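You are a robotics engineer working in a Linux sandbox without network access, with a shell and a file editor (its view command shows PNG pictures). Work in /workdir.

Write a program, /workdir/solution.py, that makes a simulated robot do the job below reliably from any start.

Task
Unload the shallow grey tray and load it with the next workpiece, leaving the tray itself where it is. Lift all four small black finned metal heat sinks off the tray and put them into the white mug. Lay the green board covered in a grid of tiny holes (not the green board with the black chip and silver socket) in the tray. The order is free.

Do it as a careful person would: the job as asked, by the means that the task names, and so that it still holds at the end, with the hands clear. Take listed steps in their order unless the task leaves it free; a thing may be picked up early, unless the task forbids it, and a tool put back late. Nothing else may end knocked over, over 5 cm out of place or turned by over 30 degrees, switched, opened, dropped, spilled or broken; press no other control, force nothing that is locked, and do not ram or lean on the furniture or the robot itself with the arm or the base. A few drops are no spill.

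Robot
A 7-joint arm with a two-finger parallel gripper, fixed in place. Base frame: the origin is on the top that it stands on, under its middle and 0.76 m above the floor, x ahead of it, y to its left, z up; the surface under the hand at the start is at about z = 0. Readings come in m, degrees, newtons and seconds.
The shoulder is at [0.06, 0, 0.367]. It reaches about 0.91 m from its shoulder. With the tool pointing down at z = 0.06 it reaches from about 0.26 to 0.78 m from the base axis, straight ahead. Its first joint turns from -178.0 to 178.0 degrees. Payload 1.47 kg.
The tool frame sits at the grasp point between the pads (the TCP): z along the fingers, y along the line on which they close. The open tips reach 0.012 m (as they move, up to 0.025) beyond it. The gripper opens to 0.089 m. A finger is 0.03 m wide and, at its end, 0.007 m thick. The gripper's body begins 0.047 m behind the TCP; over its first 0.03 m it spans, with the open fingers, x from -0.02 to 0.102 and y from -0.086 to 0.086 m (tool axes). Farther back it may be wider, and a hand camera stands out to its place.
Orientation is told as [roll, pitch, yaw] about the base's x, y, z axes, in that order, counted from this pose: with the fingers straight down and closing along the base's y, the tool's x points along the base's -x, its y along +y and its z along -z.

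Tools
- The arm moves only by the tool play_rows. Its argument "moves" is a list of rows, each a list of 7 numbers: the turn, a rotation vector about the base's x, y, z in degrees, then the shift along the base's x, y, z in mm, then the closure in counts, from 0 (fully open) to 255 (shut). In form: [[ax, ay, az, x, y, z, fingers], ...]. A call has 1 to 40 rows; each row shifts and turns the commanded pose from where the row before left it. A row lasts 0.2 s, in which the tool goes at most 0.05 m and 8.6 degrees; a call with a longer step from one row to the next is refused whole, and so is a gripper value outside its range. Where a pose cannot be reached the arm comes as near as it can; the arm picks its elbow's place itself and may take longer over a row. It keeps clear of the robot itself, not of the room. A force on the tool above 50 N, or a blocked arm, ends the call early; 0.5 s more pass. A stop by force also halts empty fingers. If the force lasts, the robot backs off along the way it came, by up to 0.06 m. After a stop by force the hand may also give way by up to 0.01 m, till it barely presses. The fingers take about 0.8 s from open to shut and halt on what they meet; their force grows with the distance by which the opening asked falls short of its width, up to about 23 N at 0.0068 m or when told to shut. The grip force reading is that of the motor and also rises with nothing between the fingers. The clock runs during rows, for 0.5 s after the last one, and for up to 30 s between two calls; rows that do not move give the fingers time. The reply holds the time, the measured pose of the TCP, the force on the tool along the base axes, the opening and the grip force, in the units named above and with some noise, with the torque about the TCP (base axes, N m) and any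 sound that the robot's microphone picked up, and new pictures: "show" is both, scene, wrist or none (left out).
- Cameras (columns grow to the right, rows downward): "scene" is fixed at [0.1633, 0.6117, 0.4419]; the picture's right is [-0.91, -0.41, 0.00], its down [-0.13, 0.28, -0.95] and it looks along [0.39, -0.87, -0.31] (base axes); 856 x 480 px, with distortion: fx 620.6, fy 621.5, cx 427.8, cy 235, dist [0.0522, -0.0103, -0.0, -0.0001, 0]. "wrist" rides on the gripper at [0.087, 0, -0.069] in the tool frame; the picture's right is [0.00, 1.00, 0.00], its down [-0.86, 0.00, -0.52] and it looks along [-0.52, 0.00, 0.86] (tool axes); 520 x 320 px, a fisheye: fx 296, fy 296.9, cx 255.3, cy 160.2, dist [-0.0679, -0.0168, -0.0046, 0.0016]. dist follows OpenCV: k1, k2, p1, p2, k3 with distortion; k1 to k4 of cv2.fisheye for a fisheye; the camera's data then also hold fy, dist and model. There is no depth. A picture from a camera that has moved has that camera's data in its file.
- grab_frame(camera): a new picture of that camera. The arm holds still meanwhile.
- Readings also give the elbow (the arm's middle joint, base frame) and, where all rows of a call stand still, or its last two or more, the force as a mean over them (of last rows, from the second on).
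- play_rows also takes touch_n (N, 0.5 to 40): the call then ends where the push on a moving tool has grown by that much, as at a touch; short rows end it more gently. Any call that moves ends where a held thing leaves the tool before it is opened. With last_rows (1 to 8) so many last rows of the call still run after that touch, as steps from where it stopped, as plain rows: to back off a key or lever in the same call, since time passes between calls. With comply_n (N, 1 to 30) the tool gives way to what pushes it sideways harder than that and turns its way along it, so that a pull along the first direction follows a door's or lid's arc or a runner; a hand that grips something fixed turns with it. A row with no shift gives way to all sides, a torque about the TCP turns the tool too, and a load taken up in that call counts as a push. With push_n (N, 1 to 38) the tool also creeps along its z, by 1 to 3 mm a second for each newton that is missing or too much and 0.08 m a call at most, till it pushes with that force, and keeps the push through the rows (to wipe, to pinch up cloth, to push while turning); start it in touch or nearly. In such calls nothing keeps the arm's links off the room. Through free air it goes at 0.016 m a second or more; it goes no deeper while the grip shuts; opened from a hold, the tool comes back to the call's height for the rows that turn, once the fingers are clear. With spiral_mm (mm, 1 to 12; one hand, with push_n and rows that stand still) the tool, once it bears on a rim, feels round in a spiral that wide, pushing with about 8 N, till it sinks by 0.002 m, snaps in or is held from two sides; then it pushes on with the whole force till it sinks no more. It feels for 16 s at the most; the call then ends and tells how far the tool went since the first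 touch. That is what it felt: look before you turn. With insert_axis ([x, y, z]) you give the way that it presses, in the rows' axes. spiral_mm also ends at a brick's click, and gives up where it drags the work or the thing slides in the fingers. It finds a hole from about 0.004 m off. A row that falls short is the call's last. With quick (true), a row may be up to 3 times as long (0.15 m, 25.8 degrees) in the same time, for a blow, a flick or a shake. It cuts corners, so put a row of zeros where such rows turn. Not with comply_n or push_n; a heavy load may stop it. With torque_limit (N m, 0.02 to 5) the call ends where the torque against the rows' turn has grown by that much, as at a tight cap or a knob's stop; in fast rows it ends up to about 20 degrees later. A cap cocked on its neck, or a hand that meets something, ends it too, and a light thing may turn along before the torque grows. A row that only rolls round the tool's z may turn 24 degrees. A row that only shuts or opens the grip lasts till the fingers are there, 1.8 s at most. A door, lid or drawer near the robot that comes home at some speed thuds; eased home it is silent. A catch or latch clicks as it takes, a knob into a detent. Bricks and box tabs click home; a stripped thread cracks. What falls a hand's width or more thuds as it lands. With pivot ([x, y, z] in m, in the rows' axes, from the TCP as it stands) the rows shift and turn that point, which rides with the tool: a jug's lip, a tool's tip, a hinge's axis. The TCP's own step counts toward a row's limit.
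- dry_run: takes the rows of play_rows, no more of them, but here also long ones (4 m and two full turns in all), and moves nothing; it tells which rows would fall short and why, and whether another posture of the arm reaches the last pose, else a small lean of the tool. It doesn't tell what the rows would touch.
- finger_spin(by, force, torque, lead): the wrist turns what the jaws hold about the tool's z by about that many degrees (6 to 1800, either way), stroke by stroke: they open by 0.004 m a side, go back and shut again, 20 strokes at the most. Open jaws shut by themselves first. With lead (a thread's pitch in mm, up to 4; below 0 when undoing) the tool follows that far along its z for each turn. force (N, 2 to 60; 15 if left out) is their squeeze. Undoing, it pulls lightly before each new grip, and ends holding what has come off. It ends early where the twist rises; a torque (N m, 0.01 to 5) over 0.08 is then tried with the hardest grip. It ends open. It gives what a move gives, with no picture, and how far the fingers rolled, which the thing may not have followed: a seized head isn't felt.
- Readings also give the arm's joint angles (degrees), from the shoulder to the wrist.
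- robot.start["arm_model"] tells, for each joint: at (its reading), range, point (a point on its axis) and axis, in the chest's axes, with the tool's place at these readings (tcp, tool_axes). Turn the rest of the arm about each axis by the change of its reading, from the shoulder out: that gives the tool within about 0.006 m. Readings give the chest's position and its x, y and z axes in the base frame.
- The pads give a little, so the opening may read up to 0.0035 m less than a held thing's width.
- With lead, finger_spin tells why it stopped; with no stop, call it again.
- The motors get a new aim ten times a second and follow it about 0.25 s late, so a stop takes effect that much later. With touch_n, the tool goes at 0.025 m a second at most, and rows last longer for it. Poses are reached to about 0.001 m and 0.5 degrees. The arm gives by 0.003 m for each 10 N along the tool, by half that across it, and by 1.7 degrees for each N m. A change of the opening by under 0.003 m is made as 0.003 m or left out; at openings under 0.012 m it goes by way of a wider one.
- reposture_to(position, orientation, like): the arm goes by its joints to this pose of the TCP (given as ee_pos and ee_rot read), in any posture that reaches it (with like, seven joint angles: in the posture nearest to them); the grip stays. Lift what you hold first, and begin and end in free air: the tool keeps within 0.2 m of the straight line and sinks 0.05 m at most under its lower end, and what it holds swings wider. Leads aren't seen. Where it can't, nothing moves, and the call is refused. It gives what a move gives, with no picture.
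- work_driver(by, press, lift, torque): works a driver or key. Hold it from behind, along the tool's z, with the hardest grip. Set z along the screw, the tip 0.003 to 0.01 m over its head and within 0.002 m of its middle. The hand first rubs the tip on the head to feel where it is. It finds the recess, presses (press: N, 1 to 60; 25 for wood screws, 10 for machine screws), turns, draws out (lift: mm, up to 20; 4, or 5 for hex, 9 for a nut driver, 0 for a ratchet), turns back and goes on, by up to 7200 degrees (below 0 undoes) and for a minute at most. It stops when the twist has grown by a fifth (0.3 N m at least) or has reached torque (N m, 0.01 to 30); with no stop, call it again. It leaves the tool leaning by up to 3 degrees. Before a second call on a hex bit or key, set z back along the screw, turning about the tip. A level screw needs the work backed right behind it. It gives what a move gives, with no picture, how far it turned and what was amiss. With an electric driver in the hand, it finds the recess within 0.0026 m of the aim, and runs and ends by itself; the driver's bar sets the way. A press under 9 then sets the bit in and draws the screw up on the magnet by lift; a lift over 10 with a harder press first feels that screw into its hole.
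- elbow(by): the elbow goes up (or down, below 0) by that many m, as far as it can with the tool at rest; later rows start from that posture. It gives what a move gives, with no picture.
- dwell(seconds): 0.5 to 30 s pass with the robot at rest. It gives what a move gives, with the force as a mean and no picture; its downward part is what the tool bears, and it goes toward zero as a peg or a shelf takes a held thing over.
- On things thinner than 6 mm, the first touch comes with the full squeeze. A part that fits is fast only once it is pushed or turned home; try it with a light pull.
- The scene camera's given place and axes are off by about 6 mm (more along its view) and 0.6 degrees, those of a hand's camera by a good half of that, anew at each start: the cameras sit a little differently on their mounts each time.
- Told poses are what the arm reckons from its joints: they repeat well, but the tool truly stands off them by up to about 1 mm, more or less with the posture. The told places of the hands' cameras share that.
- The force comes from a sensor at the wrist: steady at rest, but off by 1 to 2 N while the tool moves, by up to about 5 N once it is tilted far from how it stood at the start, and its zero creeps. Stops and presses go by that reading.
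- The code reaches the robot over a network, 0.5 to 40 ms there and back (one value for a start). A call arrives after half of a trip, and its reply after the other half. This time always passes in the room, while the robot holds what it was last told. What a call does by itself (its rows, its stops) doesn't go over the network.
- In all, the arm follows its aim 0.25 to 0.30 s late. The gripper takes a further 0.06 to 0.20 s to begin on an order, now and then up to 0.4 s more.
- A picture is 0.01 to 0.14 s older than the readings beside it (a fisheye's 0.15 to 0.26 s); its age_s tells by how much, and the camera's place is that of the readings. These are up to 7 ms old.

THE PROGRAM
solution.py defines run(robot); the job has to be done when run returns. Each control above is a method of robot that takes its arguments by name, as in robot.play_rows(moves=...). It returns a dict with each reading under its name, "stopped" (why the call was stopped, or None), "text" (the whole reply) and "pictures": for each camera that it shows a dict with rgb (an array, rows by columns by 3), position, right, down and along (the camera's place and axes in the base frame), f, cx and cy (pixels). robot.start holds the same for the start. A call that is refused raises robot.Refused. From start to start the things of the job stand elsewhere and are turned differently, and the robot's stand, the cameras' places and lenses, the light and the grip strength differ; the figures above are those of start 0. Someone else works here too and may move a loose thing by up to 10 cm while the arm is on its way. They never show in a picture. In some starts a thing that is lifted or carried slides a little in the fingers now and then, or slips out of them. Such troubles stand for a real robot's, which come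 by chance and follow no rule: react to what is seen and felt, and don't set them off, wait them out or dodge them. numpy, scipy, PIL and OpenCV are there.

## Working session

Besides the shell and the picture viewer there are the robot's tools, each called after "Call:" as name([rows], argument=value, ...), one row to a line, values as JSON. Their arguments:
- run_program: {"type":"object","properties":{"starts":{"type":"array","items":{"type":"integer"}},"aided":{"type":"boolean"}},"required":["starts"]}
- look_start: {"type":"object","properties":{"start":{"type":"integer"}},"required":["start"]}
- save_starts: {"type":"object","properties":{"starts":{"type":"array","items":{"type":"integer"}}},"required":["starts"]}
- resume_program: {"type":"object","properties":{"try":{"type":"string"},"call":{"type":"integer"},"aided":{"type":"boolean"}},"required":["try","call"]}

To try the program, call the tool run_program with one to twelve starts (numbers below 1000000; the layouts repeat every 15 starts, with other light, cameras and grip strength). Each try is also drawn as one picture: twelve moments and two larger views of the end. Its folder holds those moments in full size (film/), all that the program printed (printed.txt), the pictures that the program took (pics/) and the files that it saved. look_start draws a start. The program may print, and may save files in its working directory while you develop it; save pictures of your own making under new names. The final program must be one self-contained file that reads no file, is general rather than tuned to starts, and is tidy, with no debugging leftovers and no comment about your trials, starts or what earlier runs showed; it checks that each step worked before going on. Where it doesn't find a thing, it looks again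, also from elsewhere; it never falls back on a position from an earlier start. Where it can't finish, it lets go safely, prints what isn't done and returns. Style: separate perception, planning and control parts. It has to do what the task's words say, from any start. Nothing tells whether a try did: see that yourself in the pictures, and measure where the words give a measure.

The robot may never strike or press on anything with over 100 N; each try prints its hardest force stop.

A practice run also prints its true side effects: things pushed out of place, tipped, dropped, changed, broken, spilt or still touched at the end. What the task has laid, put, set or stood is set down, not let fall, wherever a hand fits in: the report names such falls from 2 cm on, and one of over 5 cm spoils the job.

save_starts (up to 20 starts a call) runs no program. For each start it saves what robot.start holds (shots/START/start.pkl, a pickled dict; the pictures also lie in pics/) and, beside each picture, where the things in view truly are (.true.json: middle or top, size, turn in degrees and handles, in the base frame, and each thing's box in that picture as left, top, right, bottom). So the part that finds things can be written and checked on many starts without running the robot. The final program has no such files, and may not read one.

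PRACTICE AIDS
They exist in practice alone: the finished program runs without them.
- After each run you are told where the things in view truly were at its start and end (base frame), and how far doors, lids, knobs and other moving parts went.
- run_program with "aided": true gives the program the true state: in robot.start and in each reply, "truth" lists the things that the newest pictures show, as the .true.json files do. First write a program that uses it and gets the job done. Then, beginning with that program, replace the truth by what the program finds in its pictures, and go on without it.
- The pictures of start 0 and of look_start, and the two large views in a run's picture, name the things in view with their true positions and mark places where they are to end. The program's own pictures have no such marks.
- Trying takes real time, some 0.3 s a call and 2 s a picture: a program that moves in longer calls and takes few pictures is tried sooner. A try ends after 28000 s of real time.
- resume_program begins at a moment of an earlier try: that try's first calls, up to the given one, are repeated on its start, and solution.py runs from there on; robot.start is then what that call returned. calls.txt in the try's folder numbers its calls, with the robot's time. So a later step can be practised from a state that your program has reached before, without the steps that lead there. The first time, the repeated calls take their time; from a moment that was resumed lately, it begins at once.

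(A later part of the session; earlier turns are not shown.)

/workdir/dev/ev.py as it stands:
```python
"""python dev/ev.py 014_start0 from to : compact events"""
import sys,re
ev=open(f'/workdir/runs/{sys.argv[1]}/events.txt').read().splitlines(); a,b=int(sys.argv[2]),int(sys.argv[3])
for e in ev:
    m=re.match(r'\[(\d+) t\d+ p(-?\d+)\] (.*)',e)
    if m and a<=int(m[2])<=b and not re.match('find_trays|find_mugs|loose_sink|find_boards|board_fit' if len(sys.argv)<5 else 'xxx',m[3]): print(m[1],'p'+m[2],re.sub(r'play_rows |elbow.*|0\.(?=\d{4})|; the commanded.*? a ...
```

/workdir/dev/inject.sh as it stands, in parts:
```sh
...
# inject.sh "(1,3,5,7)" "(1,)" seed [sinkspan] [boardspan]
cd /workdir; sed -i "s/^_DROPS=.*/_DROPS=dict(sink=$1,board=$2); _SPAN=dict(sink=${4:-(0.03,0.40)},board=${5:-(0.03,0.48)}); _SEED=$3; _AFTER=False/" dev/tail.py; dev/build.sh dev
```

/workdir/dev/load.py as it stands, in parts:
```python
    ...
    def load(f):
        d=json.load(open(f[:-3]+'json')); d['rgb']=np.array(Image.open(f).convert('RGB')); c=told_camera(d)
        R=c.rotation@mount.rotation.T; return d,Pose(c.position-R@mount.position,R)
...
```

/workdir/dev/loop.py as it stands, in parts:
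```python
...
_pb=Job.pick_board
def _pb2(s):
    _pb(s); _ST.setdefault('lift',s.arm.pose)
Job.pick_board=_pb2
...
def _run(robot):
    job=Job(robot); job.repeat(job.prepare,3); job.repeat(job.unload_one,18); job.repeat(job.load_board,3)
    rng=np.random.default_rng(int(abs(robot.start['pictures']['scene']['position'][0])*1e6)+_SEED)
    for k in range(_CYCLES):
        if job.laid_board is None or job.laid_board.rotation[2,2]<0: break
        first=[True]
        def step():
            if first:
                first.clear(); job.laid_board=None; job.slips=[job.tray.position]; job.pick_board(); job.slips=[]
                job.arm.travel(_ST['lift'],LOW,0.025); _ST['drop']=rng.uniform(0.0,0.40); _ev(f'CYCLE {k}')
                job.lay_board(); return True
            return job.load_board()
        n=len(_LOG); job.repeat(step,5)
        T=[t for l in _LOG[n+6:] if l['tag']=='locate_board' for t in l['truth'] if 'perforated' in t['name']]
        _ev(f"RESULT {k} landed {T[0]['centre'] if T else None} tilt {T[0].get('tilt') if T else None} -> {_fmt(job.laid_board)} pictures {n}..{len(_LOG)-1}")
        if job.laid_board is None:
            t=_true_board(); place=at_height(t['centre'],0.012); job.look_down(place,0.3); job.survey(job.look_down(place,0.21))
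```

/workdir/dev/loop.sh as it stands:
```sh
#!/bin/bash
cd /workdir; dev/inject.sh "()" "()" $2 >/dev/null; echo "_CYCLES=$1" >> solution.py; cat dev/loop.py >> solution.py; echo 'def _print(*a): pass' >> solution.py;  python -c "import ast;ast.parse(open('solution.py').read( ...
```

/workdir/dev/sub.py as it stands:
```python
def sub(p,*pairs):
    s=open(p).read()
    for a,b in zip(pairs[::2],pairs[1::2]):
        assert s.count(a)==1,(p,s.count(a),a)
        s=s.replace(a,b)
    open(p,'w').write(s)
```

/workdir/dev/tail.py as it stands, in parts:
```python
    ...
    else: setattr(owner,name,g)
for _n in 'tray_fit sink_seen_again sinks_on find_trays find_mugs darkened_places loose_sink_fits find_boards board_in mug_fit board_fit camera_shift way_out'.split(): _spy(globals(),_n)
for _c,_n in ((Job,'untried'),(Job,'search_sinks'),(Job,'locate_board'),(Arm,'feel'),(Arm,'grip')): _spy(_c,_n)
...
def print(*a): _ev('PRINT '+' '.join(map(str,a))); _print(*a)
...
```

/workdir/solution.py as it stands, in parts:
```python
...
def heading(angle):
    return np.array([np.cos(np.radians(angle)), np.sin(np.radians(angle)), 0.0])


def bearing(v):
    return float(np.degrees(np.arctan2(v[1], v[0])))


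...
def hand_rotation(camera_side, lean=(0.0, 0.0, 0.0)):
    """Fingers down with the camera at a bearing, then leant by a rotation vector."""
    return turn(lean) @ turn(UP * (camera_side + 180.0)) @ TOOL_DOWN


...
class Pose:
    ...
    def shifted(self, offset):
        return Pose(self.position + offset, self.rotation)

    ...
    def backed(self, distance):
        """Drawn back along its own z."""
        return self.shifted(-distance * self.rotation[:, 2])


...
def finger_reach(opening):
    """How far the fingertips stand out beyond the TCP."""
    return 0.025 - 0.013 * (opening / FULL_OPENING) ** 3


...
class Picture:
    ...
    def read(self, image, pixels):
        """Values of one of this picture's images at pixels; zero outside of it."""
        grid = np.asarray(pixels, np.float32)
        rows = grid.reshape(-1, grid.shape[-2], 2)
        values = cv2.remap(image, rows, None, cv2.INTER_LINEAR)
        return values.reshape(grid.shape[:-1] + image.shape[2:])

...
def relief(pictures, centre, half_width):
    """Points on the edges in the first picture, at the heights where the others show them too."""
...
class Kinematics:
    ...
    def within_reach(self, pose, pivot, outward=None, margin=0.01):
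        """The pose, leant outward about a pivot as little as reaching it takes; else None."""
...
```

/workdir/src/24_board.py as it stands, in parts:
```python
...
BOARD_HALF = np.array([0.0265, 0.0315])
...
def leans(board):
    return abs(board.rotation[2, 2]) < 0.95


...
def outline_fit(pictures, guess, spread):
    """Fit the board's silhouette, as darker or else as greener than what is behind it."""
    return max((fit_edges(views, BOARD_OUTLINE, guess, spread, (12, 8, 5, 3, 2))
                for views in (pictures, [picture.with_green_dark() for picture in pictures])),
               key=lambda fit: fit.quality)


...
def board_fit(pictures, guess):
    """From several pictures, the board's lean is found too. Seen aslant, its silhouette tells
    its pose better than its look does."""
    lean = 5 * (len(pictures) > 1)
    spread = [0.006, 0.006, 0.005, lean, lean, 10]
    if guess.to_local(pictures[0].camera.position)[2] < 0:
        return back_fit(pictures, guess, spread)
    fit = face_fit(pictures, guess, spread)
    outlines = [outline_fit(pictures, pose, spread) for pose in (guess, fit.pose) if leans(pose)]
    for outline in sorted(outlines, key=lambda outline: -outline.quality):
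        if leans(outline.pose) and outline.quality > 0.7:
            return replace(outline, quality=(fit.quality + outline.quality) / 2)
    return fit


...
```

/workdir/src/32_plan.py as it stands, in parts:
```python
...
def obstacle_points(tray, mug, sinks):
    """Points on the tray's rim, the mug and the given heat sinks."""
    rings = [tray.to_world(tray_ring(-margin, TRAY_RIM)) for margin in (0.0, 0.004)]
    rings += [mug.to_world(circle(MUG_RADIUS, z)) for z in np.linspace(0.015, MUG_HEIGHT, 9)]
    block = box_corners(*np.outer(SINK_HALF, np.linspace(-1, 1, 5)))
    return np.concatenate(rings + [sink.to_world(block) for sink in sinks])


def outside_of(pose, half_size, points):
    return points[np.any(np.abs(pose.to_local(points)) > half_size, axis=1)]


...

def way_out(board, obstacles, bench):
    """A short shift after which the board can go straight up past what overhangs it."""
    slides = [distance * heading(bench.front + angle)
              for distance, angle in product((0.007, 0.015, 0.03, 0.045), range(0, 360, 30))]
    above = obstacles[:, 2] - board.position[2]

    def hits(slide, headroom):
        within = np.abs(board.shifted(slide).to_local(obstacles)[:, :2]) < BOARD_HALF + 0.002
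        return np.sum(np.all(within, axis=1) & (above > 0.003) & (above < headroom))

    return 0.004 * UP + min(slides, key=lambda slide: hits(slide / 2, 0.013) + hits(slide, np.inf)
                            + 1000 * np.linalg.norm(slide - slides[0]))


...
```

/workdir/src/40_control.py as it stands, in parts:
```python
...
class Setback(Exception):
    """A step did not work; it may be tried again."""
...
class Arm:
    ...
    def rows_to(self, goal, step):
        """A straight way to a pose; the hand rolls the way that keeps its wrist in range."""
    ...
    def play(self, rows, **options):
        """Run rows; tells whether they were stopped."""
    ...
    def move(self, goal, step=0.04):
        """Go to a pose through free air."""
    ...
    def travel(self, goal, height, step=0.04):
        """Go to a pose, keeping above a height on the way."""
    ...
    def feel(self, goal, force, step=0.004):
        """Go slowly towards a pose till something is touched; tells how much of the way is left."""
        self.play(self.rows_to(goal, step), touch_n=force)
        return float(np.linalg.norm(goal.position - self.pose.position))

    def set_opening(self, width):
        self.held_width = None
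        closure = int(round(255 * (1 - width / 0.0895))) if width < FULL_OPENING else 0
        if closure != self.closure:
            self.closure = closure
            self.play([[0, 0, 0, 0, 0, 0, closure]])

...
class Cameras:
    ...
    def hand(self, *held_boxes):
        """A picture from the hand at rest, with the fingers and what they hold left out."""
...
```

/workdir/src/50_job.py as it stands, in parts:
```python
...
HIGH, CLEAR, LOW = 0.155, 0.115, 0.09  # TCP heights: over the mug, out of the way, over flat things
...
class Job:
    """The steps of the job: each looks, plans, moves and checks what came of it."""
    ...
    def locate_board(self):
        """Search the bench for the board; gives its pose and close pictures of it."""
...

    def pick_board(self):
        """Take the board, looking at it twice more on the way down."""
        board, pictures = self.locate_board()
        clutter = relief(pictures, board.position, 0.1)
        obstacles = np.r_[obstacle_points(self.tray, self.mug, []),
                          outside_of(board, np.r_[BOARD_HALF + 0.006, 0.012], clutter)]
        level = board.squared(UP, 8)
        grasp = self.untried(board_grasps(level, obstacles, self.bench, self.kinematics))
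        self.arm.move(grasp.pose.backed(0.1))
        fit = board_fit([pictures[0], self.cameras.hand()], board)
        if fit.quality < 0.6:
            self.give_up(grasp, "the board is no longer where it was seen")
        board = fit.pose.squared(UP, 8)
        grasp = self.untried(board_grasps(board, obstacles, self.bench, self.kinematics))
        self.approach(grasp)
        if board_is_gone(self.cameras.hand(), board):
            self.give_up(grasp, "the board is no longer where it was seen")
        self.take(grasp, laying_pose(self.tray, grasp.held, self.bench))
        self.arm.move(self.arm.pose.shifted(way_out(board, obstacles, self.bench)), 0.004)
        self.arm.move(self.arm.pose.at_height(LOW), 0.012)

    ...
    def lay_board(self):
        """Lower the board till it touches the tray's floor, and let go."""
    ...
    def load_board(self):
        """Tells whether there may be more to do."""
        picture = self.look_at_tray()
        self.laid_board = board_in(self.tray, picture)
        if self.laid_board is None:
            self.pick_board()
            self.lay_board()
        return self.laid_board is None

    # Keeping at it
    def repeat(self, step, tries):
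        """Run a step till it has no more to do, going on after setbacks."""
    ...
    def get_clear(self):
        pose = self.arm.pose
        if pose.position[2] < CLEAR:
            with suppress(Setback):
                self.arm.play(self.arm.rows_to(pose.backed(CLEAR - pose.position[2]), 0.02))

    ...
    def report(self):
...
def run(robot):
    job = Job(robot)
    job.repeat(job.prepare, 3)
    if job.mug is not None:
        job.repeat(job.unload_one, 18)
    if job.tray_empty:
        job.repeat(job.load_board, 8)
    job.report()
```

View /tmp/d.png

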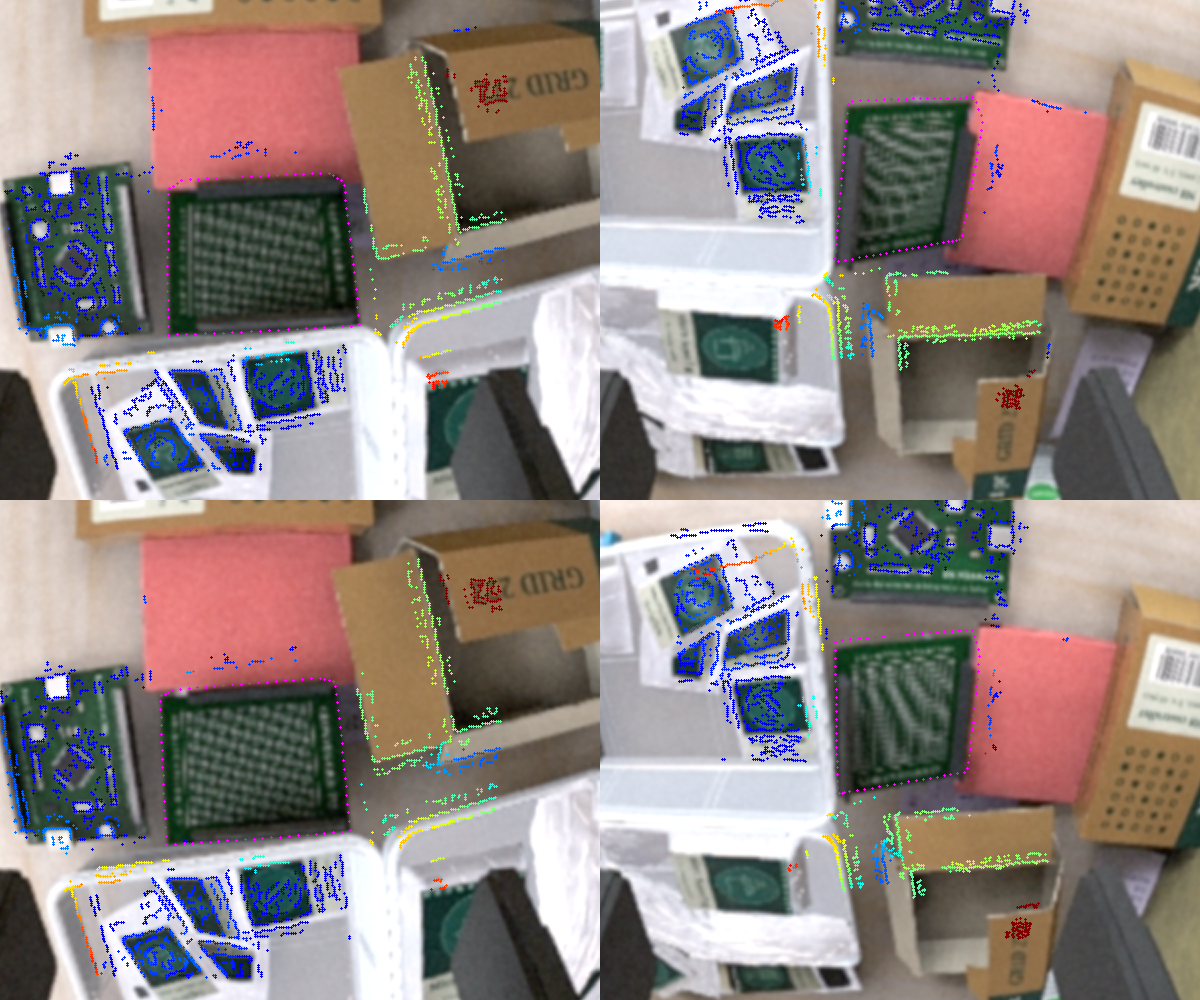

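View /tmp/c.png

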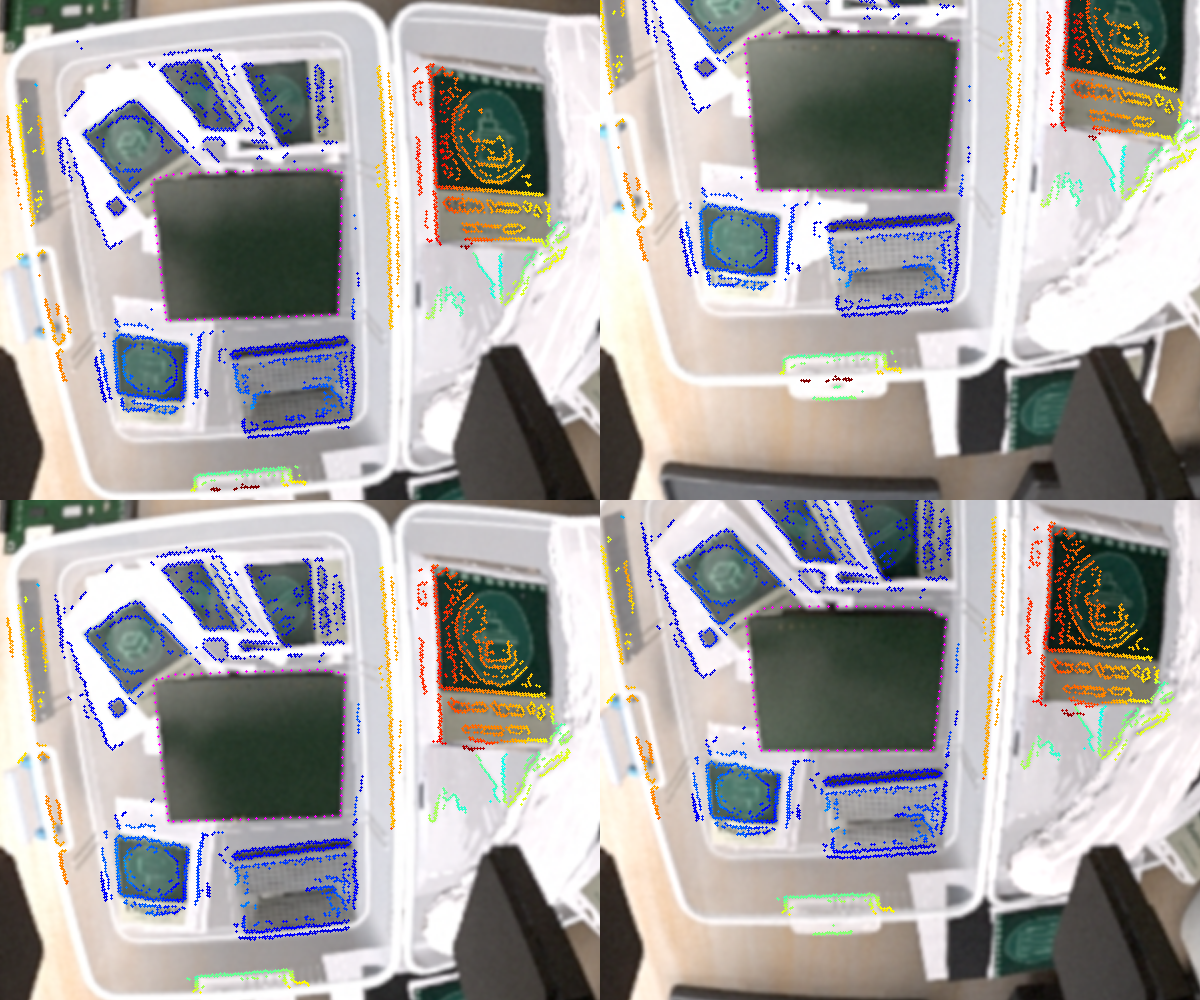

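```bash
cd /workdir && cp -r src src_v4 && cat dev/sub.py && sed -n 312,322p runs/022_start225/calls.txt && sed -n 290,298p runs/022_start206/calls.txt && sed -n 384,392p runs/022_start210/calls.txt; grep -n "INJECTED\|RESULT" runs/021_start203/events.txt runs/021_start202/events.txt | cut -c1-200; grep -n -i "left the tool" runs/019_start124/calls.txt; cat runs/019_start124/printed.txt; sed -n 120,150p runs/019_start124/calls.txt
```

```text
def sub(p,*pairs):
    s=open(p).read()
    for a,b in zip(pairs[::2],pairs[1::2]):
        assert s.count(a)==1,(p,s.count(a),a)
        s=s.replace(a,b)
    open(p,'w').write(s)
312 494.0 s play_rows
313 497.7 s play_rows
314 500.9 s play_rows
315 501.8 s play_rows
316 503.6 s play_rows
317 504.4 s play_rows
318 507.8 s play_rows
319 508.8 s dwell
320 508.8 s grab_frame
321 512.6 s play_rows
322 513.6 s dwell
290 456.4 s play_rows
291 460.2 s play_rows
292 463.9 s play_rows
293 464.8 s play_rows
294 466.4 s play_rows
295 467.4 s play_rows
296 470.5 s play_rows
297 471.5 s dwell
298 471.5 s grab_frame
384 601.9 s play_rows
385 605.4 s play_rows
386 609.0 s play_rows
387 609.9 s play_rows
388 611.5 s play_rows
389 612.4 s play_rows
390 615.8 s play_rows
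391 616.8 s dwell
392 616.8 s grab_frame
runs/021_start203/events.txt:110:[189 t278 p39] RESULT 0 landed None tilt None -> P(0.5415,-0.0029,0.0126 y-1 t0) pictures 33..39
runs/021_start203/events.txt:135:[216 t326 p45] play_rows INJECTED the held thing left the tool at [ 0.792 -0.011  0.089] o=0.0 elbow [0.33 0.06 0.47]
runs/021_start203/events.txt:241:[337 t531 p73] RESULT 1 landed [0.866, -0.008, 0.016] tilt 5 -> None pictures 40..73
runs/021_start202/events.txt:101:[174 t264 p36] play_rows INJECTED the held thing left the tool at [0.537 0.516 0.091] o=0.0 elbow [0.18 0.25 0.47]
runs/021_start202/events.txt:160:[247 t378 p52] RESULT 0 landed [0.592, 0.554, 0.011] tilt 10 -> P(0.3486,0.3311,0.0150 y44 t0) pictures 31..52
runs/021_start202/events.txt:186:[274 t426 p58] play_rows INJECTED the held thing left the tool at [0.472 0.443 0.09 ] o=0.0 elbow [0.14 0.23 0.53]
runs/021_start202/events.txt:218:[315 t489 p67] RESULT 1 landed [0.5, 0.501, 0.015] tilt 9 -> P(0.3489,0.3311,0.0153 y44 t0) pictures 53..67
runs/021_start202/events.txt:244:[344 t541 p73] play_rows INJECTED the held thing left the tool at [0.537 0.514 0.089] o=0.0 elbow [0.19 0.25 0.47]
runs/021_start202/events.txt:283:[398 t626 p85] RESULT 2 landed [0.576, 0.563, 0.02] tilt 29 -> P(0.3535,0.3386,0.0167 y44 t0) pictures 68..85
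runs/021_start202/events.txt:308:[425 t676 p91] play_rows INJECTED the held thing left the tool at [0.43  0.417 0.089] o=0.0 elbow [0.12 0.22 0.56]
runs/021_start202/events.txt:340:[467 t742 p100] RESULT 3 landed [0.481, 0.47, 0.015] tilt 8 -> P(0.3487,0.3286,0.0145 y44 t0) pictures 86..100
runs/021_start202/events.txt:365:[496 t792 p106] play_rows INJECTED the held thing left the tool at [0.484 0.466 0.09 ] o=0.0 elbow [0.15 0.24 0.52]
runs/021_start202/events.txt:398:[537 t858 p115] RESULT 4 landed [0.524, 0.491, 0.013] tilt 7 -> P(0.3480,0.3299,0.0140 y45 t0) pictures 101..115
runs/021_start202/events.txt:424:[564 t908 p121] play_rows INJECTED the held thing left the tool at [0.328 0.314 0.09 ] o=0.0 elbow [0.08 0.16 0.62]
runs/021_start202/events.txt:428:[570 t916 p122] RESULT 5 landed None tilt None -> P(0.3448,0.3314,0.0143 y46 t0) pictures 116..122
Setback: it slipped out of the fingers.
Setback: the perforated board was not found.
Setback: the perforated board was not found.
Setback: the perforated board was not found.
Setback: the perforated board was not found.
Setback: the perforated board was not found.
Setback: the perforated board was not found.
Setback: the perforated board was not found.
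Not done: the perforated board is not in the tray.
120 172.1 s grab_frame
121 173.0 s play_rows
122 174.0 s dwell
123 174.0 s grab_frame
124 175.8 s play_rows
125 176.8 s dwell
126 176.8 s grab_frame
127 184.8 s play_rows
128 185.8 s dwell
129 185.8 s grab_frame
130 186.8 s play_rows
131 188.3 s play_rows
132 191.8 s play_rows
133 192.8 s dwell
134 192.8 s grab_frame
135 195.6 s play_rows
136 196.7 s play_rows
137 197.9 s play_rows
138 199.4 s play_rows
139 202.2 s play_rows
140 203.3 s play_rows
141 205.1 s play_rows
142 208.0 s play_rows
143 209.0 s dwell
144 209.0 s grab_frame
145 211.9 s play_rows
146 212.9 s dwell
147 212.9 s grab_frame
148 216.1 s play_rows
149 217.0 s play_rows
150 218.0 s dwell
```

```bash
cd /workdir && cat > /tmp/e.py <<'EOF'
exec(open('dev/sub.py').read())
sub('src/24_board.py',
'''    """From several pictures, the board's lean is found too. Seen aslant, its silhouette tells
    its pose better than its look does."""''',
'''    """From several pictures, the board's lean is found too. Where it leans or its look is faint,
    its silhouette tells its pose better."""''',
'''    outlines = [outline_fit(pictures, pose, spread) for pose in (guess, fit.pose) if leans(pose)]
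    for outline in sorted(outlines, key=lambda outline: -outline.quality):
        if leans(outline.pose) and outline.quality > 0.7:
''',
'''    faint = len(pictures) > 1 and fit.quality < 0.7
    outlines = [outline_fit(pictures, pose, spread)
                for pose in (guess, fit.pose) if faint or leans(pose)]
    for outline in sorted(outlines, key=lambda outline: -outline.quality):
        if (faint or leans(outline.pose)) and outline.quality > 0.7:
''')
sub('src/32_plan.py',
'''def way_out(board''',
'''def drag_poses(board, obstacles, bench, kinematics):
    """Where the shut fingers begin and end as they draw the board into the open: down its slope
    if it leans, else away from what stands close by."""
    normal = board.rotation[:, 2]
    away = (board.position - obstacles[obstacles[:, 2] > board.position[2] + 0.008]) * [1, 1, 0]
    repulsion = np.linalg.norm(away, axis=1) ** -7 @ away
    direction = bearing(normal * normal[2] if leans(board) else repulsion)
    rotation = hand_rotation(min(direction - 90, direction + 90, key=bench.awkwardness))
    tips = [board.position + distance * heading(direction) for distance in (0.008, 0.038)]
    return [kinematics.within_reach(Pose(tip, rotation).backed(finger_reach(0.0)), tip)
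            for tip in tips]


def way_out(board''')
sub('src/50_job.py',
'''    def pick_board(self):
        """Take the board, looking at it twice more on the way down."""
        board, pictures = self.locate_board()
        clutter = relief(pictures, board.position, 0.1)
        obstacles = np.r_[obstacle_points(self.tray, self.mug, []),
                          outside_of(board, np.r_[BOARD_HALF + 0.006, 0.012], clutter)]
        level''',
'''    def drag_board(self, board, obstacles):
        """Draw the board a little way out from where the fingers could not get round it."""
        self.misses = []
        first, last = drag_poses(board, obstacles, self.bench, self.kinematics)
        if first is None or last is None:
            raise Setback("the board can't be drawn into the open")
        self.arm.travel(first.backed(0.1), HIGH)
        self.arm.set_opening(0.0)
        if self.arm.feel(first.backed(-0.012), 2.0) > 0.02:
            raise Setback("something is in the hand's way")
        self.arm.wipe(last.shifted(self.arm.pose.position - first.position), 3.0)
        self.arm.move(self.arm.pose.backed(0.1), 0.02)

    def pick_board(self, board, picture, obstacles):
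        """Take the board that a picture shows, looking at it twice more on the way down."""
        level''',
'board_fit([pictures[0], self.cameras.hand()], board)','board_fit([picture, self.cameras.hand()], board)',
'''        if self.laid_board is None:
            self.pick_board()
            self.lay_board()
        return self.laid_board is None
''',
'''        if self.laid_board is not None:
            return False
        board, pictures = self.locate_board()
        clutter = relief(pictures, board.position, 0.1)
        obstacles = np.r_[obstacle_points(self.tray, self.mug, []),
                          outside_of(board, np.r_[BOARD_HALF + 0.006, 0.012], clutter)]
        if len(self.misses) < 2:
            self.pick_board(board, pictures[0], obstacles)
            self.lay_board()
        else:
            self.drag_board(board, obstacles)
        return True
''',
'job.repeat(job.load_board, 8)','job.repeat(job.load_board, 12)')
sub('src/40_control.py',
'''    def set_opening(''',
'''    def wipe(self, goal, force):
        """Go slowly towards a pose, pressing along the fingers with a force."""
        self.play(self.rows_to(goal, 0.0015), push_n=force)

    def set_opening(''')
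sub('dev/loop.py','def _pb2(s):\n    _pb(s);','def _pb2(s,*a):\n    _pb(s,*a);',
'job.pick_board(); job.slips=[]','b,P=job.locate_board(); job.pick_board(b,P[0],obstacle_points(job.tray,job.mug,[])); job.slips=[]',
'job.repeat(step,5)','job.repeat(step,10)')
sub('dev/tail.py',"camera_shift way_out'","camera_shift way_out drag_poses'")
EOF
python /tmp/e.py
cat > dev/resume.py <<'EOF'
# ---- resumed board step ----
def _run(robot):
    st=_pk.load(open(f'/workdir/shots/{_N%15}/start.pkl','rb'))
    robot.start=dict(robot.start); robot.start['arm_model']=st['arm_model']
    robot.start['pictures']={'wrist':robot.r.grab_frame(camera='wrist')['pictures']['wrist']}
    job=Job(robot); job.arm.closure=255; slip=job.arm.pose.position; job.get_clear()
    job.repeat(job.prepare,3); job.sinks_in_mug=4
    first=[True]
    def step():
        if first: first.clear(); job.slips=[slip]; job.misses=[job.arm.pose]*_MISSES
        return job.load_board()
    job.repeat(step,10); job.report()
EOF
cat > dev/resume.sh <<'EOF'
#!/bin/bash
# resume.sh START MISSES
cd /workdir; dev/inject.sh "()" "()" 0 >/dev/null; echo "_N=$1; _MISSES=$2" >> solution.py
python - <<PY >> solution.py
import pickle
st=pickle.load(open('/workdir/shots/%d/start.pkl'%($1%15),'rb'))
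import json
print('_MODEL=',json.dumps(st['arm_model'],default=lambda a:a.tolist()))
PY
sed -e '/_pk.load/d' -e "s/st\['arm_model'\]/_MODEL/" dev/resume.py >> solution.py; python -c "import ast;ast.parse(open('solution.py').read())"
EOF
chmod +x dev/resume.sh; dev/resume.sh 225 2; tail -14 solution.py | cut -c1-200
```

```text
        _ev('END'); _pk.dump(_LOG,open('log.pkl','wb')); open('events.txt','w').write('\n'.join(_EV)+'\n')
_N=225; _MISSES=2
_MODEL= {"at": [-1.77, 28.6, -4.82, 86.46, 2.54, 65.02, 172.95], "range": [[-175.0, 175.0], [-116.0, 118.0], [-175.0, 175.0], [-3.0, 181.0], [-175.0, 175.0], [-95.0, 178.0], [-175.0, 175.0]], "point":
# ---- resumed board step ----
def _run(robot):
    robot.start=dict(robot.start); robot.start['arm_model']=_MODEL
    robot.start['pictures']={'wrist':robot.r.grab_frame(camera='wrist')['pictures']['wrist']}
    job=Job(robot); job.arm.closure=255; slip=job.arm.pose.position; job.get_clear()
    job.repeat(job.prepare,3); job.sinks_in_mug=4
    first=[True]
    def step():
        if first: first.clear(); job.slips=[slip]; job.misses=[job.arm.pose]*_MISSES
        return job.load_board()
    job.repeat(step,10); job.report()
```

Call:
resume_program(try="022_start225", call=314, aided=true)

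```text
start 225: the program crashed; ended at 501 s after 0 calls; force stops 0; side effects: none; picture: runs/023_start225/film.png
truly, at the start (base frame, m): heat sink middle [0.43, 0.043, 0.012], turned 180.0 degrees; mug middle [0.546, -0.269, 0.048], turned -30.0 degrees; heat sink middle [0.43, 0.008, 0.012], turned 180.0 degrees; heat sink middle [0.43, -0.028, 0.012], turned 180.0 degrees; heat sink middle [0.438, -0.069, 0.012], turned 176.0 degrees; perforated prototyping board middle [0.797, -0.02, 0.013], turned -171.0 degrees; grey battery tray top [0.43, -0.01, 0.003], turned -90.0 degrees; micro servo bag middle [0.687, -0.103, 0.032], turned -91.0 degrees; jumper wire bag middle [0.656, -0.098, 0.023], turned -173.0 degrees; usb lead bag middle [0.662, -0.127, 0.027], turned -173.0 degrees; blue case latch middle [0.635, 0.051, 0.036], turned to 24.0 degrees (shut 0.0, open 168.0); clear parts case middle [0.633, -0.014, 0.019], turned -173.0 degrees; parts case lid middle [0.656, -0.13, 0.015], turned to 191.4 degrees (shut 0.0, open 194.0); light sensor bag middle [0.7, -0.035, 0.004], turned 6.0 degrees; temperature sensor bag middle [0.701, -0.008, 0.006], turned 32.0 degrees; tilt sensor bag middle [0.659, -0.004, 0.004], turned 86.0 degrees
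truly, at the end (base frame, m): mug middle [0.545, -0.269, 0.048], turned -30.0 degrees; perforated prototyping board middle [0.756, -0.021, 0.021], turned -179.0 degrees; grey battery tray top [0.428, -0.011, 0.003], turned -91.0 degrees; clear parts case middle [0.633, -0.014, 0.019], turned -173.0 degrees; temperature sensor bag middle [0.693, 0.0, 0.006], turned 21.0 degrees; tilt sensor bag middle [0.659, -0.004, 0.004], turned 86.0 degrees; light sensor bag middle [0.701, -0.032, 0.004], turned 10.0 degrees; push button bag middle [0.669, 0.024, 0.006], turned -70.0 degrees; blue case latch middle [0.635, 0.051, 0.036], turned to 24.0 degrees (shut 0.0, open 168.0); micro servo bag middle [0.687, -0.103, 0.032], turned -91.0 degrees; jumper wire bag middle [0.656, -0.098, 0.023], turned -173.0 degrees; buzzer bag middle [0.606, 0.011, 0.006], turned -87.0 degrees; white mini breadboard middle [0.593, -0.043, 0.006], turned -176.0 degrees; parts case lid middle [0.656, -0.13, 0.015], turned to 191.4 degrees (shut 0.0, open 194.0); green controller board middle [0.753, 0.05, 0.006], turned -176.0 degrees; usb lead bag middle [0.662, -0.127, 0.027], turned -173.0 degrees
truly, parts that move: blue case latch turns from 0 (shut) to 168 (open) degrees: 24 at the start, 24 to 24 on the way, 24 at the end; parts case lid turns from 0 (shut) to 194 (open) degrees: 191.4 at the start, 191.4 to 191.4 on the way, 191.4 at the end; brown box flap turns from 0 (shut) to 150 (open) degrees: -0 at the start, -0 to -0 on the way, -0 at the end
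Traceback (most recent call last):
  File "solution.py", line 1684, in <module>
    _MODEL= {"at": [-1.77, 28.6, -4.82, 86.46, 2.54, 65.02, 172.95], "range": [[-175.0, 175.0], [-116.0, 118.0], [-175.0, 175.0], [-3.0, 181.0], [-175.0, 175.0], [-95.0, 178.0], [-175.0, 175.0]], "point": [[0.06, 0.0, 0.0], [0.06, 0.0, 0.0], [0.2002, -0.0043, 0.2573], [0.246, -0.0102, 0.2322], [0.587, -0.049, 0.1579], [0.587, -0.049, 0.1579], [0.6624, -0.0584, 0.061]], "axis": [[0.0, 0.0, 1.0], [0.0308, 0.9995, 0.0], [0.4785, -0.0148, 0.878], [0.1044, 0.9937, -0.0402], [0.8997, -0.1116, -0.4219], [0.1231, 0.9924, 0.0], [0.0005, 0.0, -1.0]], "slides": [false, false, false, false, false, false, false], "tcp": [0.6625, -0.0584, -0.0888], "tool_axes": [[-1.0, 0.0004, -0.0005], [0.0004, 1.0, 0.0], [0.0005, 0.0, -1.0]]}
                                                                                                                                                                                                                                                                                                                                                                                                                                                                                                                                                                              ^^^^^
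NameError: name 'false' is not defined. Did you mean: 'False'?
```

```bash
cd /workdir && sed -i "s/print('_MODEL=',json.dumps(st\['arm_model'\],default=lambda a:a.tolist()))/print('_MODEL=',repr(json.loads(json.dumps(st['arm_model'],default=lambda a:a.tolist()))))/" dev/resume.sh && dev/resume.sh 225 2; grep -c False solution.py
```

```text
7
```

Call:
resume_program(try="022_start225", call=314, aided=true)

```text
start 225: the program crashed; ended at 610 s after 66 calls; force stops 0; side effects: proto board is still touched; picture: runs/024_start225/film.png
truly, at the start (base frame, m): heat sink middle [0.43, 0.043, 0.012], turned 180.0 degrees; mug middle [0.546, -0.269, 0.048], turned -30.0 degrees; heat sink middle [0.43, 0.008, 0.012], turned 180.0 degrees; heat sink middle [0.43, -0.028, 0.012], turned 180.0 degrees; heat sink middle [0.438, -0.069, 0.012], turned 176.0 degrees; perforated prototyping board middle [0.797, -0.02, 0.013], turned -171.0 degrees; grey battery tray top [0.43, -0.01, 0.003], turned -90.0 degrees; micro servo bag middle [0.687, -0.103, 0.032], turned -91.0 degrees; jumper wire bag middle [0.656, -0.098, 0.023], turned -173.0 degrees; usb lead bag middle [0.662, -0.127, 0.027], turned -173.0 degrees; blue case latch middle [0.635, 0.051, 0.036], turned to 24.0 degrees (shut 0.0, open 168.0); clear parts case middle [0.633, -0.014, 0.019], turned -173.0 degrees; parts case lid middle [0.656, -0.13, 0.015], turned to 191.4 degrees (shut 0.0, open 194.0); light sensor bag middle [0.7, -0.035, 0.004], turned 6.0 degrees; temperature sensor bag middle [0.701, -0.008, 0.006], turned 32.0 degrees; tilt sensor bag middle [0.659, -0.004, 0.004], turned 86.0 degrees
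truly, at the end (base frame, m): mug middle [0.545, -0.269, 0.048], turned -30.0 degrees; perforated prototyping board middle [0.749, -0.018, 0.007], turned 176.0 degrees; grey battery tray top [0.428, -0.011, 0.003], turned -91.0 degrees; lilac locker card middle [0.782, -0.034, 0.0], turned 91.0 degrees; pink foam pad middle [0.806, -0.022, 0.004], turned 180.0 degrees; green controller board middle [0.753, 0.05, 0.006], turned -176.0 degrees; light sensor bag middle [0.693, -0.032, 0.004], turned 11.0 degrees; temperature sensor bag middle [0.684, 0.001, 0.005], turned 22.0 degrees; brown board box middle [0.867, -0.013, 0.013], turned -180.0 degrees; torn brown carton middle [0.795, -0.112, 0.033], turned -168.0 degrees; brown box flap middle [0.867, 0.04, 0.013], turned to -0.0 degrees (shut 0.0, open 150.0); tilt sensor bag middle [0.65, -0.004, 0.004], turned 86.0 degrees; push button bag middle [0.66, 0.024, 0.006], turned -69.0 degrees; micro servo bag middle [0.679, -0.107, 0.031], turned -90.0 degrees; clear parts case middle [0.623, -0.015, 0.019], turned -172.0 degrees; jumper wire bag middle [0.648, -0.102, 0.022], turned -173.0 degrees
truly, parts that move: blue case latch turns from 0 (shut) to 168 (open) degrees: 24 at the start, 24 to 24 on the way, 24 at the end; parts case lid turns from 0 (shut) to 194 (open) degrees: 191.4 at the start, 191.4 to 191.4 on the way, 191.4 at the end; brown box flap turns from 0 (shut) to 150 (open) degrees: -0 at the start, -0 to -0 on the way, -0 at the end
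Traceback (most recent call last):
  File "solution.py", line 1679, in run
    try: _run(_Rec(robot))
         ~~~~^^^^^^^^^^^^^
  File "solution.py", line 1695, in _run
    job.repeat(step,10); job.report()
    ~~~~~~~~~~^^^^^^^^^
  File "solution.py", line 1564, in repeat
    if not step():
           ~~~~^^
  File "solution.py", line 1694, in step
    return job.load_board()
           ~~~~~~~~~~~~~~^^
  File "solution.py", line 1551, in load_board
    self.pick_board(board, pictures[0], obstacles)
    ~~~~~~~~~~~~~~~^^^^^^^^^^^^^^^^^^^^^^^^^^^^^^^
  File "solution.py", line 1513, in pick_board
    self.take(grasp, laying_pose(self.tray, grasp.held, self.bench))
    ~~~~~~~~~^^^^^^^^^^^^^^^^^^^^^^^^^^^^^^^^^^^^^^^^^^^^^^^^^^^^^^^
  File "solution.py", line 1367, in take
    if self.arm.feel(grasp.pose, 3.0, 0.003) > 0.008 or not self.arm.grip(*grasp.widths):
                                                            ~~~~~~~~~~~~~^^^^^^^^^^^^^^^
  File "solution.py", line 1665, in _grip2
    rng=_ST.setdefault('rng',np.random.default_rng(int(abs(s.robot.start['pictures']['scene']['position'][0])*1e6)+_SEED))
                                                           ~~~~~~~~~~~~~~~~~~~~~~~~~^^^^^^^^^
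KeyError: 'scene'
```

```bash
cd /workdir && sed -i "s/robot.start\['pictures'\]={'wrist':robot.r.grab_frame(camera='wrist')\['pictures'\]\['wrist'\]}/robot.start['pictures']={c:robot.r.grab_frame(camera=c)['pictures'][c] for c in ('wrist','scene')}/" dev/resume.py && dev/resume.sh 225 2; python dev/ev.py 024_start225 5 30 | cut -c1-220; python - <<'EOF'
import pickle
L=pickle.load(open('/workdir/runs/024_start225/log.pkl','rb'))
for i,l in enumerate(L):
    print(i,l['tag'],[(t['name'][:12],t['centre'],t.get('tilt')) for t in l['truth'] if any(k in t['name'] for k in ('perfor','clear parts','foam'))])
EOF
```

```text
17 p5 board_in -> None
30 p9 locate_board -> [P(7539,-0202,0196 y2 t34) [pic pic pic]]
30 p9 drag_poses -> [P(7619,-0201,0446 y91 t0) P(7897,-0197,0445 y91 t5)]
35 p9 feel -> 0014
43 p10 board_in -> None
55 p14 locate_board -> [P(7496,-0187,0071 y1 t9) [pic pic pic]]
55 p14 untried -> G(P(7701,-0180,0368 y86 t9) o0.014 c0.78)
58 p15 untried -> G(P(7701,-0186,0345 y86 t8) o0.014 c0.84)
61 p15 feel -> 0013
64 p16 feel -> 0006
65 p16 grip -> True o=0029
65 p16 Traceback (most recent call last):
65 p16 END
0 discover_tray [('perforated p', [0.756, -0.021, 0.021], 34), ('clear parts ', [0.633, -0.014, 0.019], 0)]
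1 discover_tray [('perforated p', [0.756, -0.021, 0.021], 34), ('clear parts ', [0.633, -0.014, 0.019], 0)]
2 look_at_tray [('perforated p', [0.756, -0.021, 0.021], 34), ('clear parts ', [0.633, -0.014, 0.019], 0)]
3 measure_camera [('perforated p', [0.756, -0.021, 0.021], 34), ('clear parts ', [0.633, -0.014, 0.019], 0)]
4 discover_mug [('perforated p', [0.756, -0.021, 0.021], 34), ('clear parts ', [0.633, -0.014, 0.019], 0)]
5 look_at_tray [('perforated p', [0.756, -0.021, 0.021], 34), ('clear parts ', [0.633, -0.014, 0.019], 0)]
6 locate_board [('perforated p', [0.756, -0.021, 0.021], 34), ('clear parts ', [0.633, -0.014, 0.019], 0), ('pink foam pa', [0.806, -0.021, 0.004], 0)]
7 locate_board [('perforated p', [0.756, -0.021, 0.021], 34), ('pink foam pa', [0.806, -0.021, 0.004], 0), ('clear parts ', [0.633, -0.014, 0.019], 0)]
8 survey [('perforated p', [0.756, -0.021, 0.021], 34), ('clear parts ', [0.633, -0.014, 0.019], 0), ('pink foam pa', [0.806, -0.021, 0.004], 0)]
9 survey [('perforated p', [0.756, -0.021, 0.021], 34), ('pink foam pa', [0.806, -0.021, 0.004], 0), ('clear parts ', [0.633, -0.014, 0.019], 0)]
10 look_at_tray [('perforated p', [0.751, -0.02, 0.007], 1), ('clear parts ', [0.628, -0.015, 0.019], 0)]
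11 locate_board [('perforated p', [0.751, -0.02, 0.007], 1), ('clear parts ', [0.628, -0.015, 0.019], 0), ('pink foam pa', [0.806, -0.022, 0.004], 2)]
12 locate_board [('perforated p', [0.751, -0.02, 0.007], 1), ('pink foam pa', [0.806, -0.022, 0.004], 2), ('clear parts ', [0.628, -0.015, 0.019], 0)]
13 survey [('perforated p', [0.751, -0.02, 0.007], 1), ('clear parts ', [0.628, -0.015, 0.019], 0), ('pink foam pa', [0.806, -0.022, 0.004], 2)]
14 survey [('perforated p', [0.751, -0.02, 0.007], 1), ('pink foam pa', [0.806, -0.022, 0.004], 2), ('clear parts ', [0.628, -0.015, 0.019], 0)]
15 pick_board [('perforated p', [0.751, -0.02, 0.007], 1), ('pink foam pa', [0.806, -0.022, 0.004], 2), ('clear parts ', [0.628, -0.015, 0.019], 0)]
16 pick_board [('perforated p', [0.751, -0.02, 0.007], 1), ('pink foam pa', [0.806, -0.022, 0.004], 2), ('clear parts ', [0.628, -0.015, 0.019], 0)]
```

Call:
resume_program(try="022_start225", call=314, aided=true)

```text
start 225: the program ran to its end; ended at 635 s after 78 calls; force stops 0; side effects: none; picture: runs/025_start225/film.png
truly, at the start (base frame, m): heat sink middle [0.43, 0.043, 0.012], turned 180.0 degrees; mug middle [0.546, -0.269, 0.048], turned -30.0 degrees; heat sink middle [0.43, 0.008, 0.012], turned 180.0 degrees; heat sink middle [0.43, -0.028, 0.012], turned 180.0 degrees; heat sink middle [0.438, -0.069, 0.012], turned 176.0 degrees; perforated prototyping board middle [0.797, -0.02, 0.013], turned -171.0 degrees; grey battery tray top [0.43, -0.01, 0.003], turned -90.0 degrees; micro servo bag middle [0.687, -0.103, 0.032], turned -91.0 degrees; jumper wire bag middle [0.656, -0.098, 0.023], turned -173.0 degrees; usb lead bag middle [0.662, -0.127, 0.027], turned -173.0 degrees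; blue case latch middle [0.635, 0.051, 0.036], turned to 24.0 degrees (shut 0.0, open 168.0); clear parts case middle [0.633, -0.014, 0.019], turned -173.0 degrees; parts case lid middle [0.656, -0.13, 0.015], turned to 191.4 degrees (shut 0.0, open 194.0); light sensor bag middle [0.7, -0.035, 0.004], turned 6.0 degrees; temperature sensor bag middle [0.701, -0.008, 0.006], turned 32.0 degrees; tilt sensor bag middle [0.659, -0.004, 0.004], turned 86.0 degrees
truly, at the end (base frame, m): mug middle [0.545, -0.269, 0.048], turned -30.0 degrees; heat sink middle [0.529, -0.255, 0.063], turned 178.0 degrees; perforated prototyping board middle [0.427, -0.015, 0.011], turned 179.0 degrees; grey battery tray top [0.428, -0.011, 0.003], turned -91.0 degrees; grey battery tray middle [0.428, -0.011, 0.006], turned -91.0 degrees; battery holder bag middle [0.526, -0.125, 0.008], turned 13.0 degrees; white mini breadboard middle [0.587, -0.043, 0.006], turned -176.0 degrees; buzzer bag middle [0.599, 0.01, 0.006], turned -86.0 degrees; blue case latch middle [0.625, 0.051, 0.036], turned to 24.0 degrees (shut 0.0, open 168.0); clear parts case middle [0.624, -0.014, 0.019], turned -172.0 degrees; tilt sensor bag middle [0.652, -0.004, 0.004], turned 87.0 degrees; jumper wire bag middle [0.65, -0.102, 0.022], turned -173.0 degrees; push button bag middle [0.662, 0.025, 0.006], turned -69.0 degrees; usb lead bag middle [0.656, -0.13, 0.026], turned -171.0 degrees; parts case lid middle [0.65, -0.13, 0.015], turned to 191.4 degrees (shut 0.0, open 194.0); micro servo bag middle [0.681, -0.107, 0.031], turned -91.0 degrees
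truly, parts that move: blue case latch turns from 0 (shut) to 168 (open) degrees: 24 at the start, 24 to 24 on the way, 24 at the end; parts case lid turns from 0 (shut) to 194 (open) degrees: 191.4 at the start, 191.4 to 191.4 on the way, 191.4 at the end; brown box flap turns from 0 (shut) to 150 (open) degrees: -0 at the start, -0 to -0 on the way, -0 at the end
```

```bash
cd /workdir && dev/resume.sh 206 2
```

```text
(no output)
```

Call:
resume_program(try="022_start206", call=292, aided=true)

```text
start 206: the program crashed; ended at 496 s after 28 calls; force stops 0; side effects: none; picture: runs/026_start206/film.png
truly, at the start (base frame, m): heat sink middle [0.309, 0.37, 0.012], turned -135.0 degrees; mug middle [0.611, 0.231, 0.048], turned 15.0 degrees; heat sink middle [0.334, 0.345, 0.012], turned -135.0 degrees; heat sink middle [0.359, 0.32, 0.012], turned -135.0 degrees; heat sink middle [0.384, 0.295, 0.012], turned -135.0 degrees; perforated prototyping board middle [0.613, 0.585, 0.013], turned -126.0 degrees; grey battery tray top [0.346, 0.332, 0.003], turned -45.0 degrees; grey battery tray middle [0.346, 0.332, 0.006], turned -45.0 degrees; battery holder bag middle [0.496, 0.319, 0.008], turned 58.0 degrees; blue case latch middle [0.448, 0.52, 0.036], turned to 24.0 degrees (shut 0.0, open 168.0); white mini breadboard middle [0.484, 0.425, 0.006], turned -131.0 degrees; buzzer bag middle [0.456, 0.472, 0.006], turned -42.0 degrees; clear parts case middle [0.493, 0.473, 0.019], turned -128.0 degrees; jumper wire bag middle [0.568, 0.43, 0.023], turned -128.0 degrees; black laptop middle [0.419, 0.077, 0.011], turned -89.0 degrees; tilt sensor bag middle [0.504, 0.499, 0.004], turned 131.0 degrees
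truly, at the end (base frame, m): mug middle [0.61, 0.231, 0.048], turned 16.0 degrees; heat sink middle [0.593, 0.226, 0.031], turned -131.0 degrees; heat sink middle [0.592, 0.226, 0.047], turned -130.0 degrees; heat sink middle [0.592, 0.226, 0.063], turned -131.0 degrees; perforated prototyping board middle [0.511, 0.477, 0.012], turned 49.0 degrees; grey battery tray top [0.338, 0.325, 0.003], turned -45.0 degrees; laptop lid middle [0.523, -0.038, 0.138], turned to 106.0 degrees (shut 0.0, open 125.0); black laptop middle [0.419, 0.077, 0.011], turned -89.0 degrees; charger barrel plug middle [0.636, 0.165, 0.005], turned -137.0 degrees; charger lead middle [0.641, 0.035, 0.003]; enter key middle [0.337, -0.012, 0.022], slid to -0.0 (shut 0.0, open 0.002); laptop power button middle [0.384, -0.082, 0.022], slid to -0.0 (shut 0.0, open 0.002); battery holder bag middle [0.496, 0.319, 0.008], turned 58.0 degrees; 220 ohm resistor bag middle [0.605, 0.322, 0.02], turned -86.0 degrees; led bag middle [0.631, 0.308, 0.008], turned -135.0 degrees; 1 kilohm resistor bag middle [0.618, 0.332, 0.017], turned -45.0 degrees
truly, parts that move: blue case latch turns from 0 (shut) to 168 (open) degrees: 24 at the start, 24 to 24 on the way, 24 at the end; parts case lid turns from 0 (shut) to 194 (open) degrees: 191.4 at the start, 191.4 to 191.4 on the way, 191.4 at the end; brown box flap turns from 0 (shut) to 150 (open) degrees: -0 at the start, -0 to -0 on the way, -0 at the end; laptop lid turns from 0 (shut) to 125 (open) degrees: 106 at the start, 106 to 106 on the way, 106 at the end; lamp head turns from 0 (shut) to 50 (open) degrees: -0 at the start, -0 to -0 on the way, -0 at the end; enter key slides from 0 (shut) to 2 (open) mm: -0 at the start, -0 to -0 on the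 way, -0 at the end; laptop power button slides from 0 (shut) to 2 (open) mm: -0 at the start, -0 to -0 on the way, -0 at the end
Setback: the tray was not found.
Setback: the arm was stopped: stopped in row 10: the arm was blocked (forearm on something outside); the commanded pose is now the measured one.
Setback: the arm was stopped: stopped in row 2: the arm was blocked; the commanded pose is now the measured one.
Traceback (most recent call last):
  File "solution.py", line 1679, in run
    try: _run(_Rec(robot))
         ~~~~^^^^^^^^^^^^^
  File "solution.py", line 1695, in _run
    job.repeat(step,10); job.report()
    ~~~~~~~~~~^^^^^^^^^
  File "solution.py", line 1564, in repeat
    if not step():
           ~~~~^^
  File "solution.py", line 1694, in step
    return job.load_board()
           ~~~~~~~~~~~~~~^^
  File "solution.py", line 1542, in load_board
    picture = self.look_at_tray()
  File "solution.py", line 1302, in look_at_tray
    side = self.bench.ahead + wrap(self.tray.yaw + 90 - self.bench.ahead, 180)
           ^^^^^^^^^^^^^^^^
AttributeError: 'NoneType' object has no attribute 'ahead'
```

```bash
cd /workdir && dev/resume.sh 203 0
```

```text
(no output)
```

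Call:
resume_program(try="021_start203", call=216, aided=true)

```text
start 203: the program ran to its end; ended at 710 s after 221 calls; force stops 0; side effects: none; picture: runs/027_start203/film.png
truly, at the start (base frame, m): heat sink middle [0.53, 0.043, 0.012], turned 180.0 degrees; mug middle [0.645, -0.269, 0.048], turned -30.0 degrees; heat sink middle [0.53, 0.008, 0.012], turned 180.0 degrees; heat sink middle [0.53, -0.028, 0.012], turned 180.0 degrees; heat sink middle [0.53, -0.063, 0.012], turned 180.0 degrees; perforated prototyping board middle [0.897, -0.021, 0.013], turned -172.0 degrees; grey battery tray top [0.53, -0.01, 0.003], turned -90.0 degrees; laptop lid middle [0.393, -0.397, 0.138], turned to 106.0 degrees (shut 0.0, open 125.0); enter key middle [0.279, -0.247, 0.022], slid to -0.0 (shut 0.0, open 0.002); black laptop middle [0.401, -0.242, 0.011], turned -134.0 degrees; laptop power button middle [0.264, -0.33, 0.022], slid to -0.0 (shut 0.0, open 0.002); transistor bag middle [0.15, -0.207, 0.005]; laptop charger mains plug middle [0.17, -0.453, 0.1], turned 180.0 degrees; board power switch middle [0.057, -0.241, 0.022], slid to 0.0 (shut 0.0, open 0.012); red usb stick middle [0.184, -0.366, 0.004], turned -165.0 degrees
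truly, at the end (base frame, m): mug middle [0.645, -0.269, 0.048], turned -30.0 degrees; heat sink middle [0.63, -0.261, 0.063], turned -91.0 degrees; perforated prototyping board middle [0.533, -0.014, 0.011], turned -180.0 degrees; grey battery tray top [0.534, -0.01, 0.003], turned -89.0 degrees; grey battery tray middle [0.534, -0.01, 0.006], turned -89.0 degrees; battery holder bag middle [0.626, -0.125, 0.008], turned 13.0 degrees; white mini breadboard middle [0.69, -0.043, 0.006], turned -176.0 degrees; buzzer bag middle [0.704, 0.011, 0.006], turned -87.0 degrees; blue case latch middle [0.732, 0.05, 0.036], turned to 24.0 degrees (shut 0.0, open 168.0); clear parts case middle [0.73, -0.014, 0.019], turned -173.0 degrees; jumper wire bag middle [0.753, -0.099, 0.023], turned -173.0 degrees; tilt sensor bag middle [0.756, -0.004, 0.004], turned 86.0 degrees; push button bag middle [0.779, 0.018, 0.006], turned -51.0 degrees; usb lead bag middle [0.759, -0.128, 0.026], turned -173.0 degrees; parts case lid middle [0.754, -0.131, 0.015], turned to 191.4 degrees (shut 0.0, open 194.0); micro servo bag middle [0.784, -0.104, 0.032], turned -91.0 degrees
truly, parts that move: laptop lid turns from 0 (shut) to 125 (open) degrees: 106 at the start, 106 to 106 on the way, 106 at the end; enter key slides from 0 (shut) to 2 (open) mm: -0 at the start, -0 to -0 on the way, -0 at the end; laptop power button slides from 0 (shut) to 2 (open) mm: -0 at the start, -0 to -0 on the way, -0 at the end; board power switch slides from 0 (shut) to 12 (open) mm: 0 at the start, 0 to 0 on the way, 0 at the end; blue case latch turns from 0 (shut) to 168 (open) degrees: 24 at the start, 24 to 24 on the way, 24 at the end; parts case lid turns from 0 (shut) to 194 (open) degrees: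 191.4 at the start, 191.4 to 191.4 on the way, 191.4 at the end; brown box flap turns from 0 (shut) to 150 (open) degrees: -0 at the start, -0 to -0 on the way, -0 at the end
Setback: the grasp missed.
Setback: the grasp missed.
Setback: the grasp missed.
Setback: the grasp missed.
```

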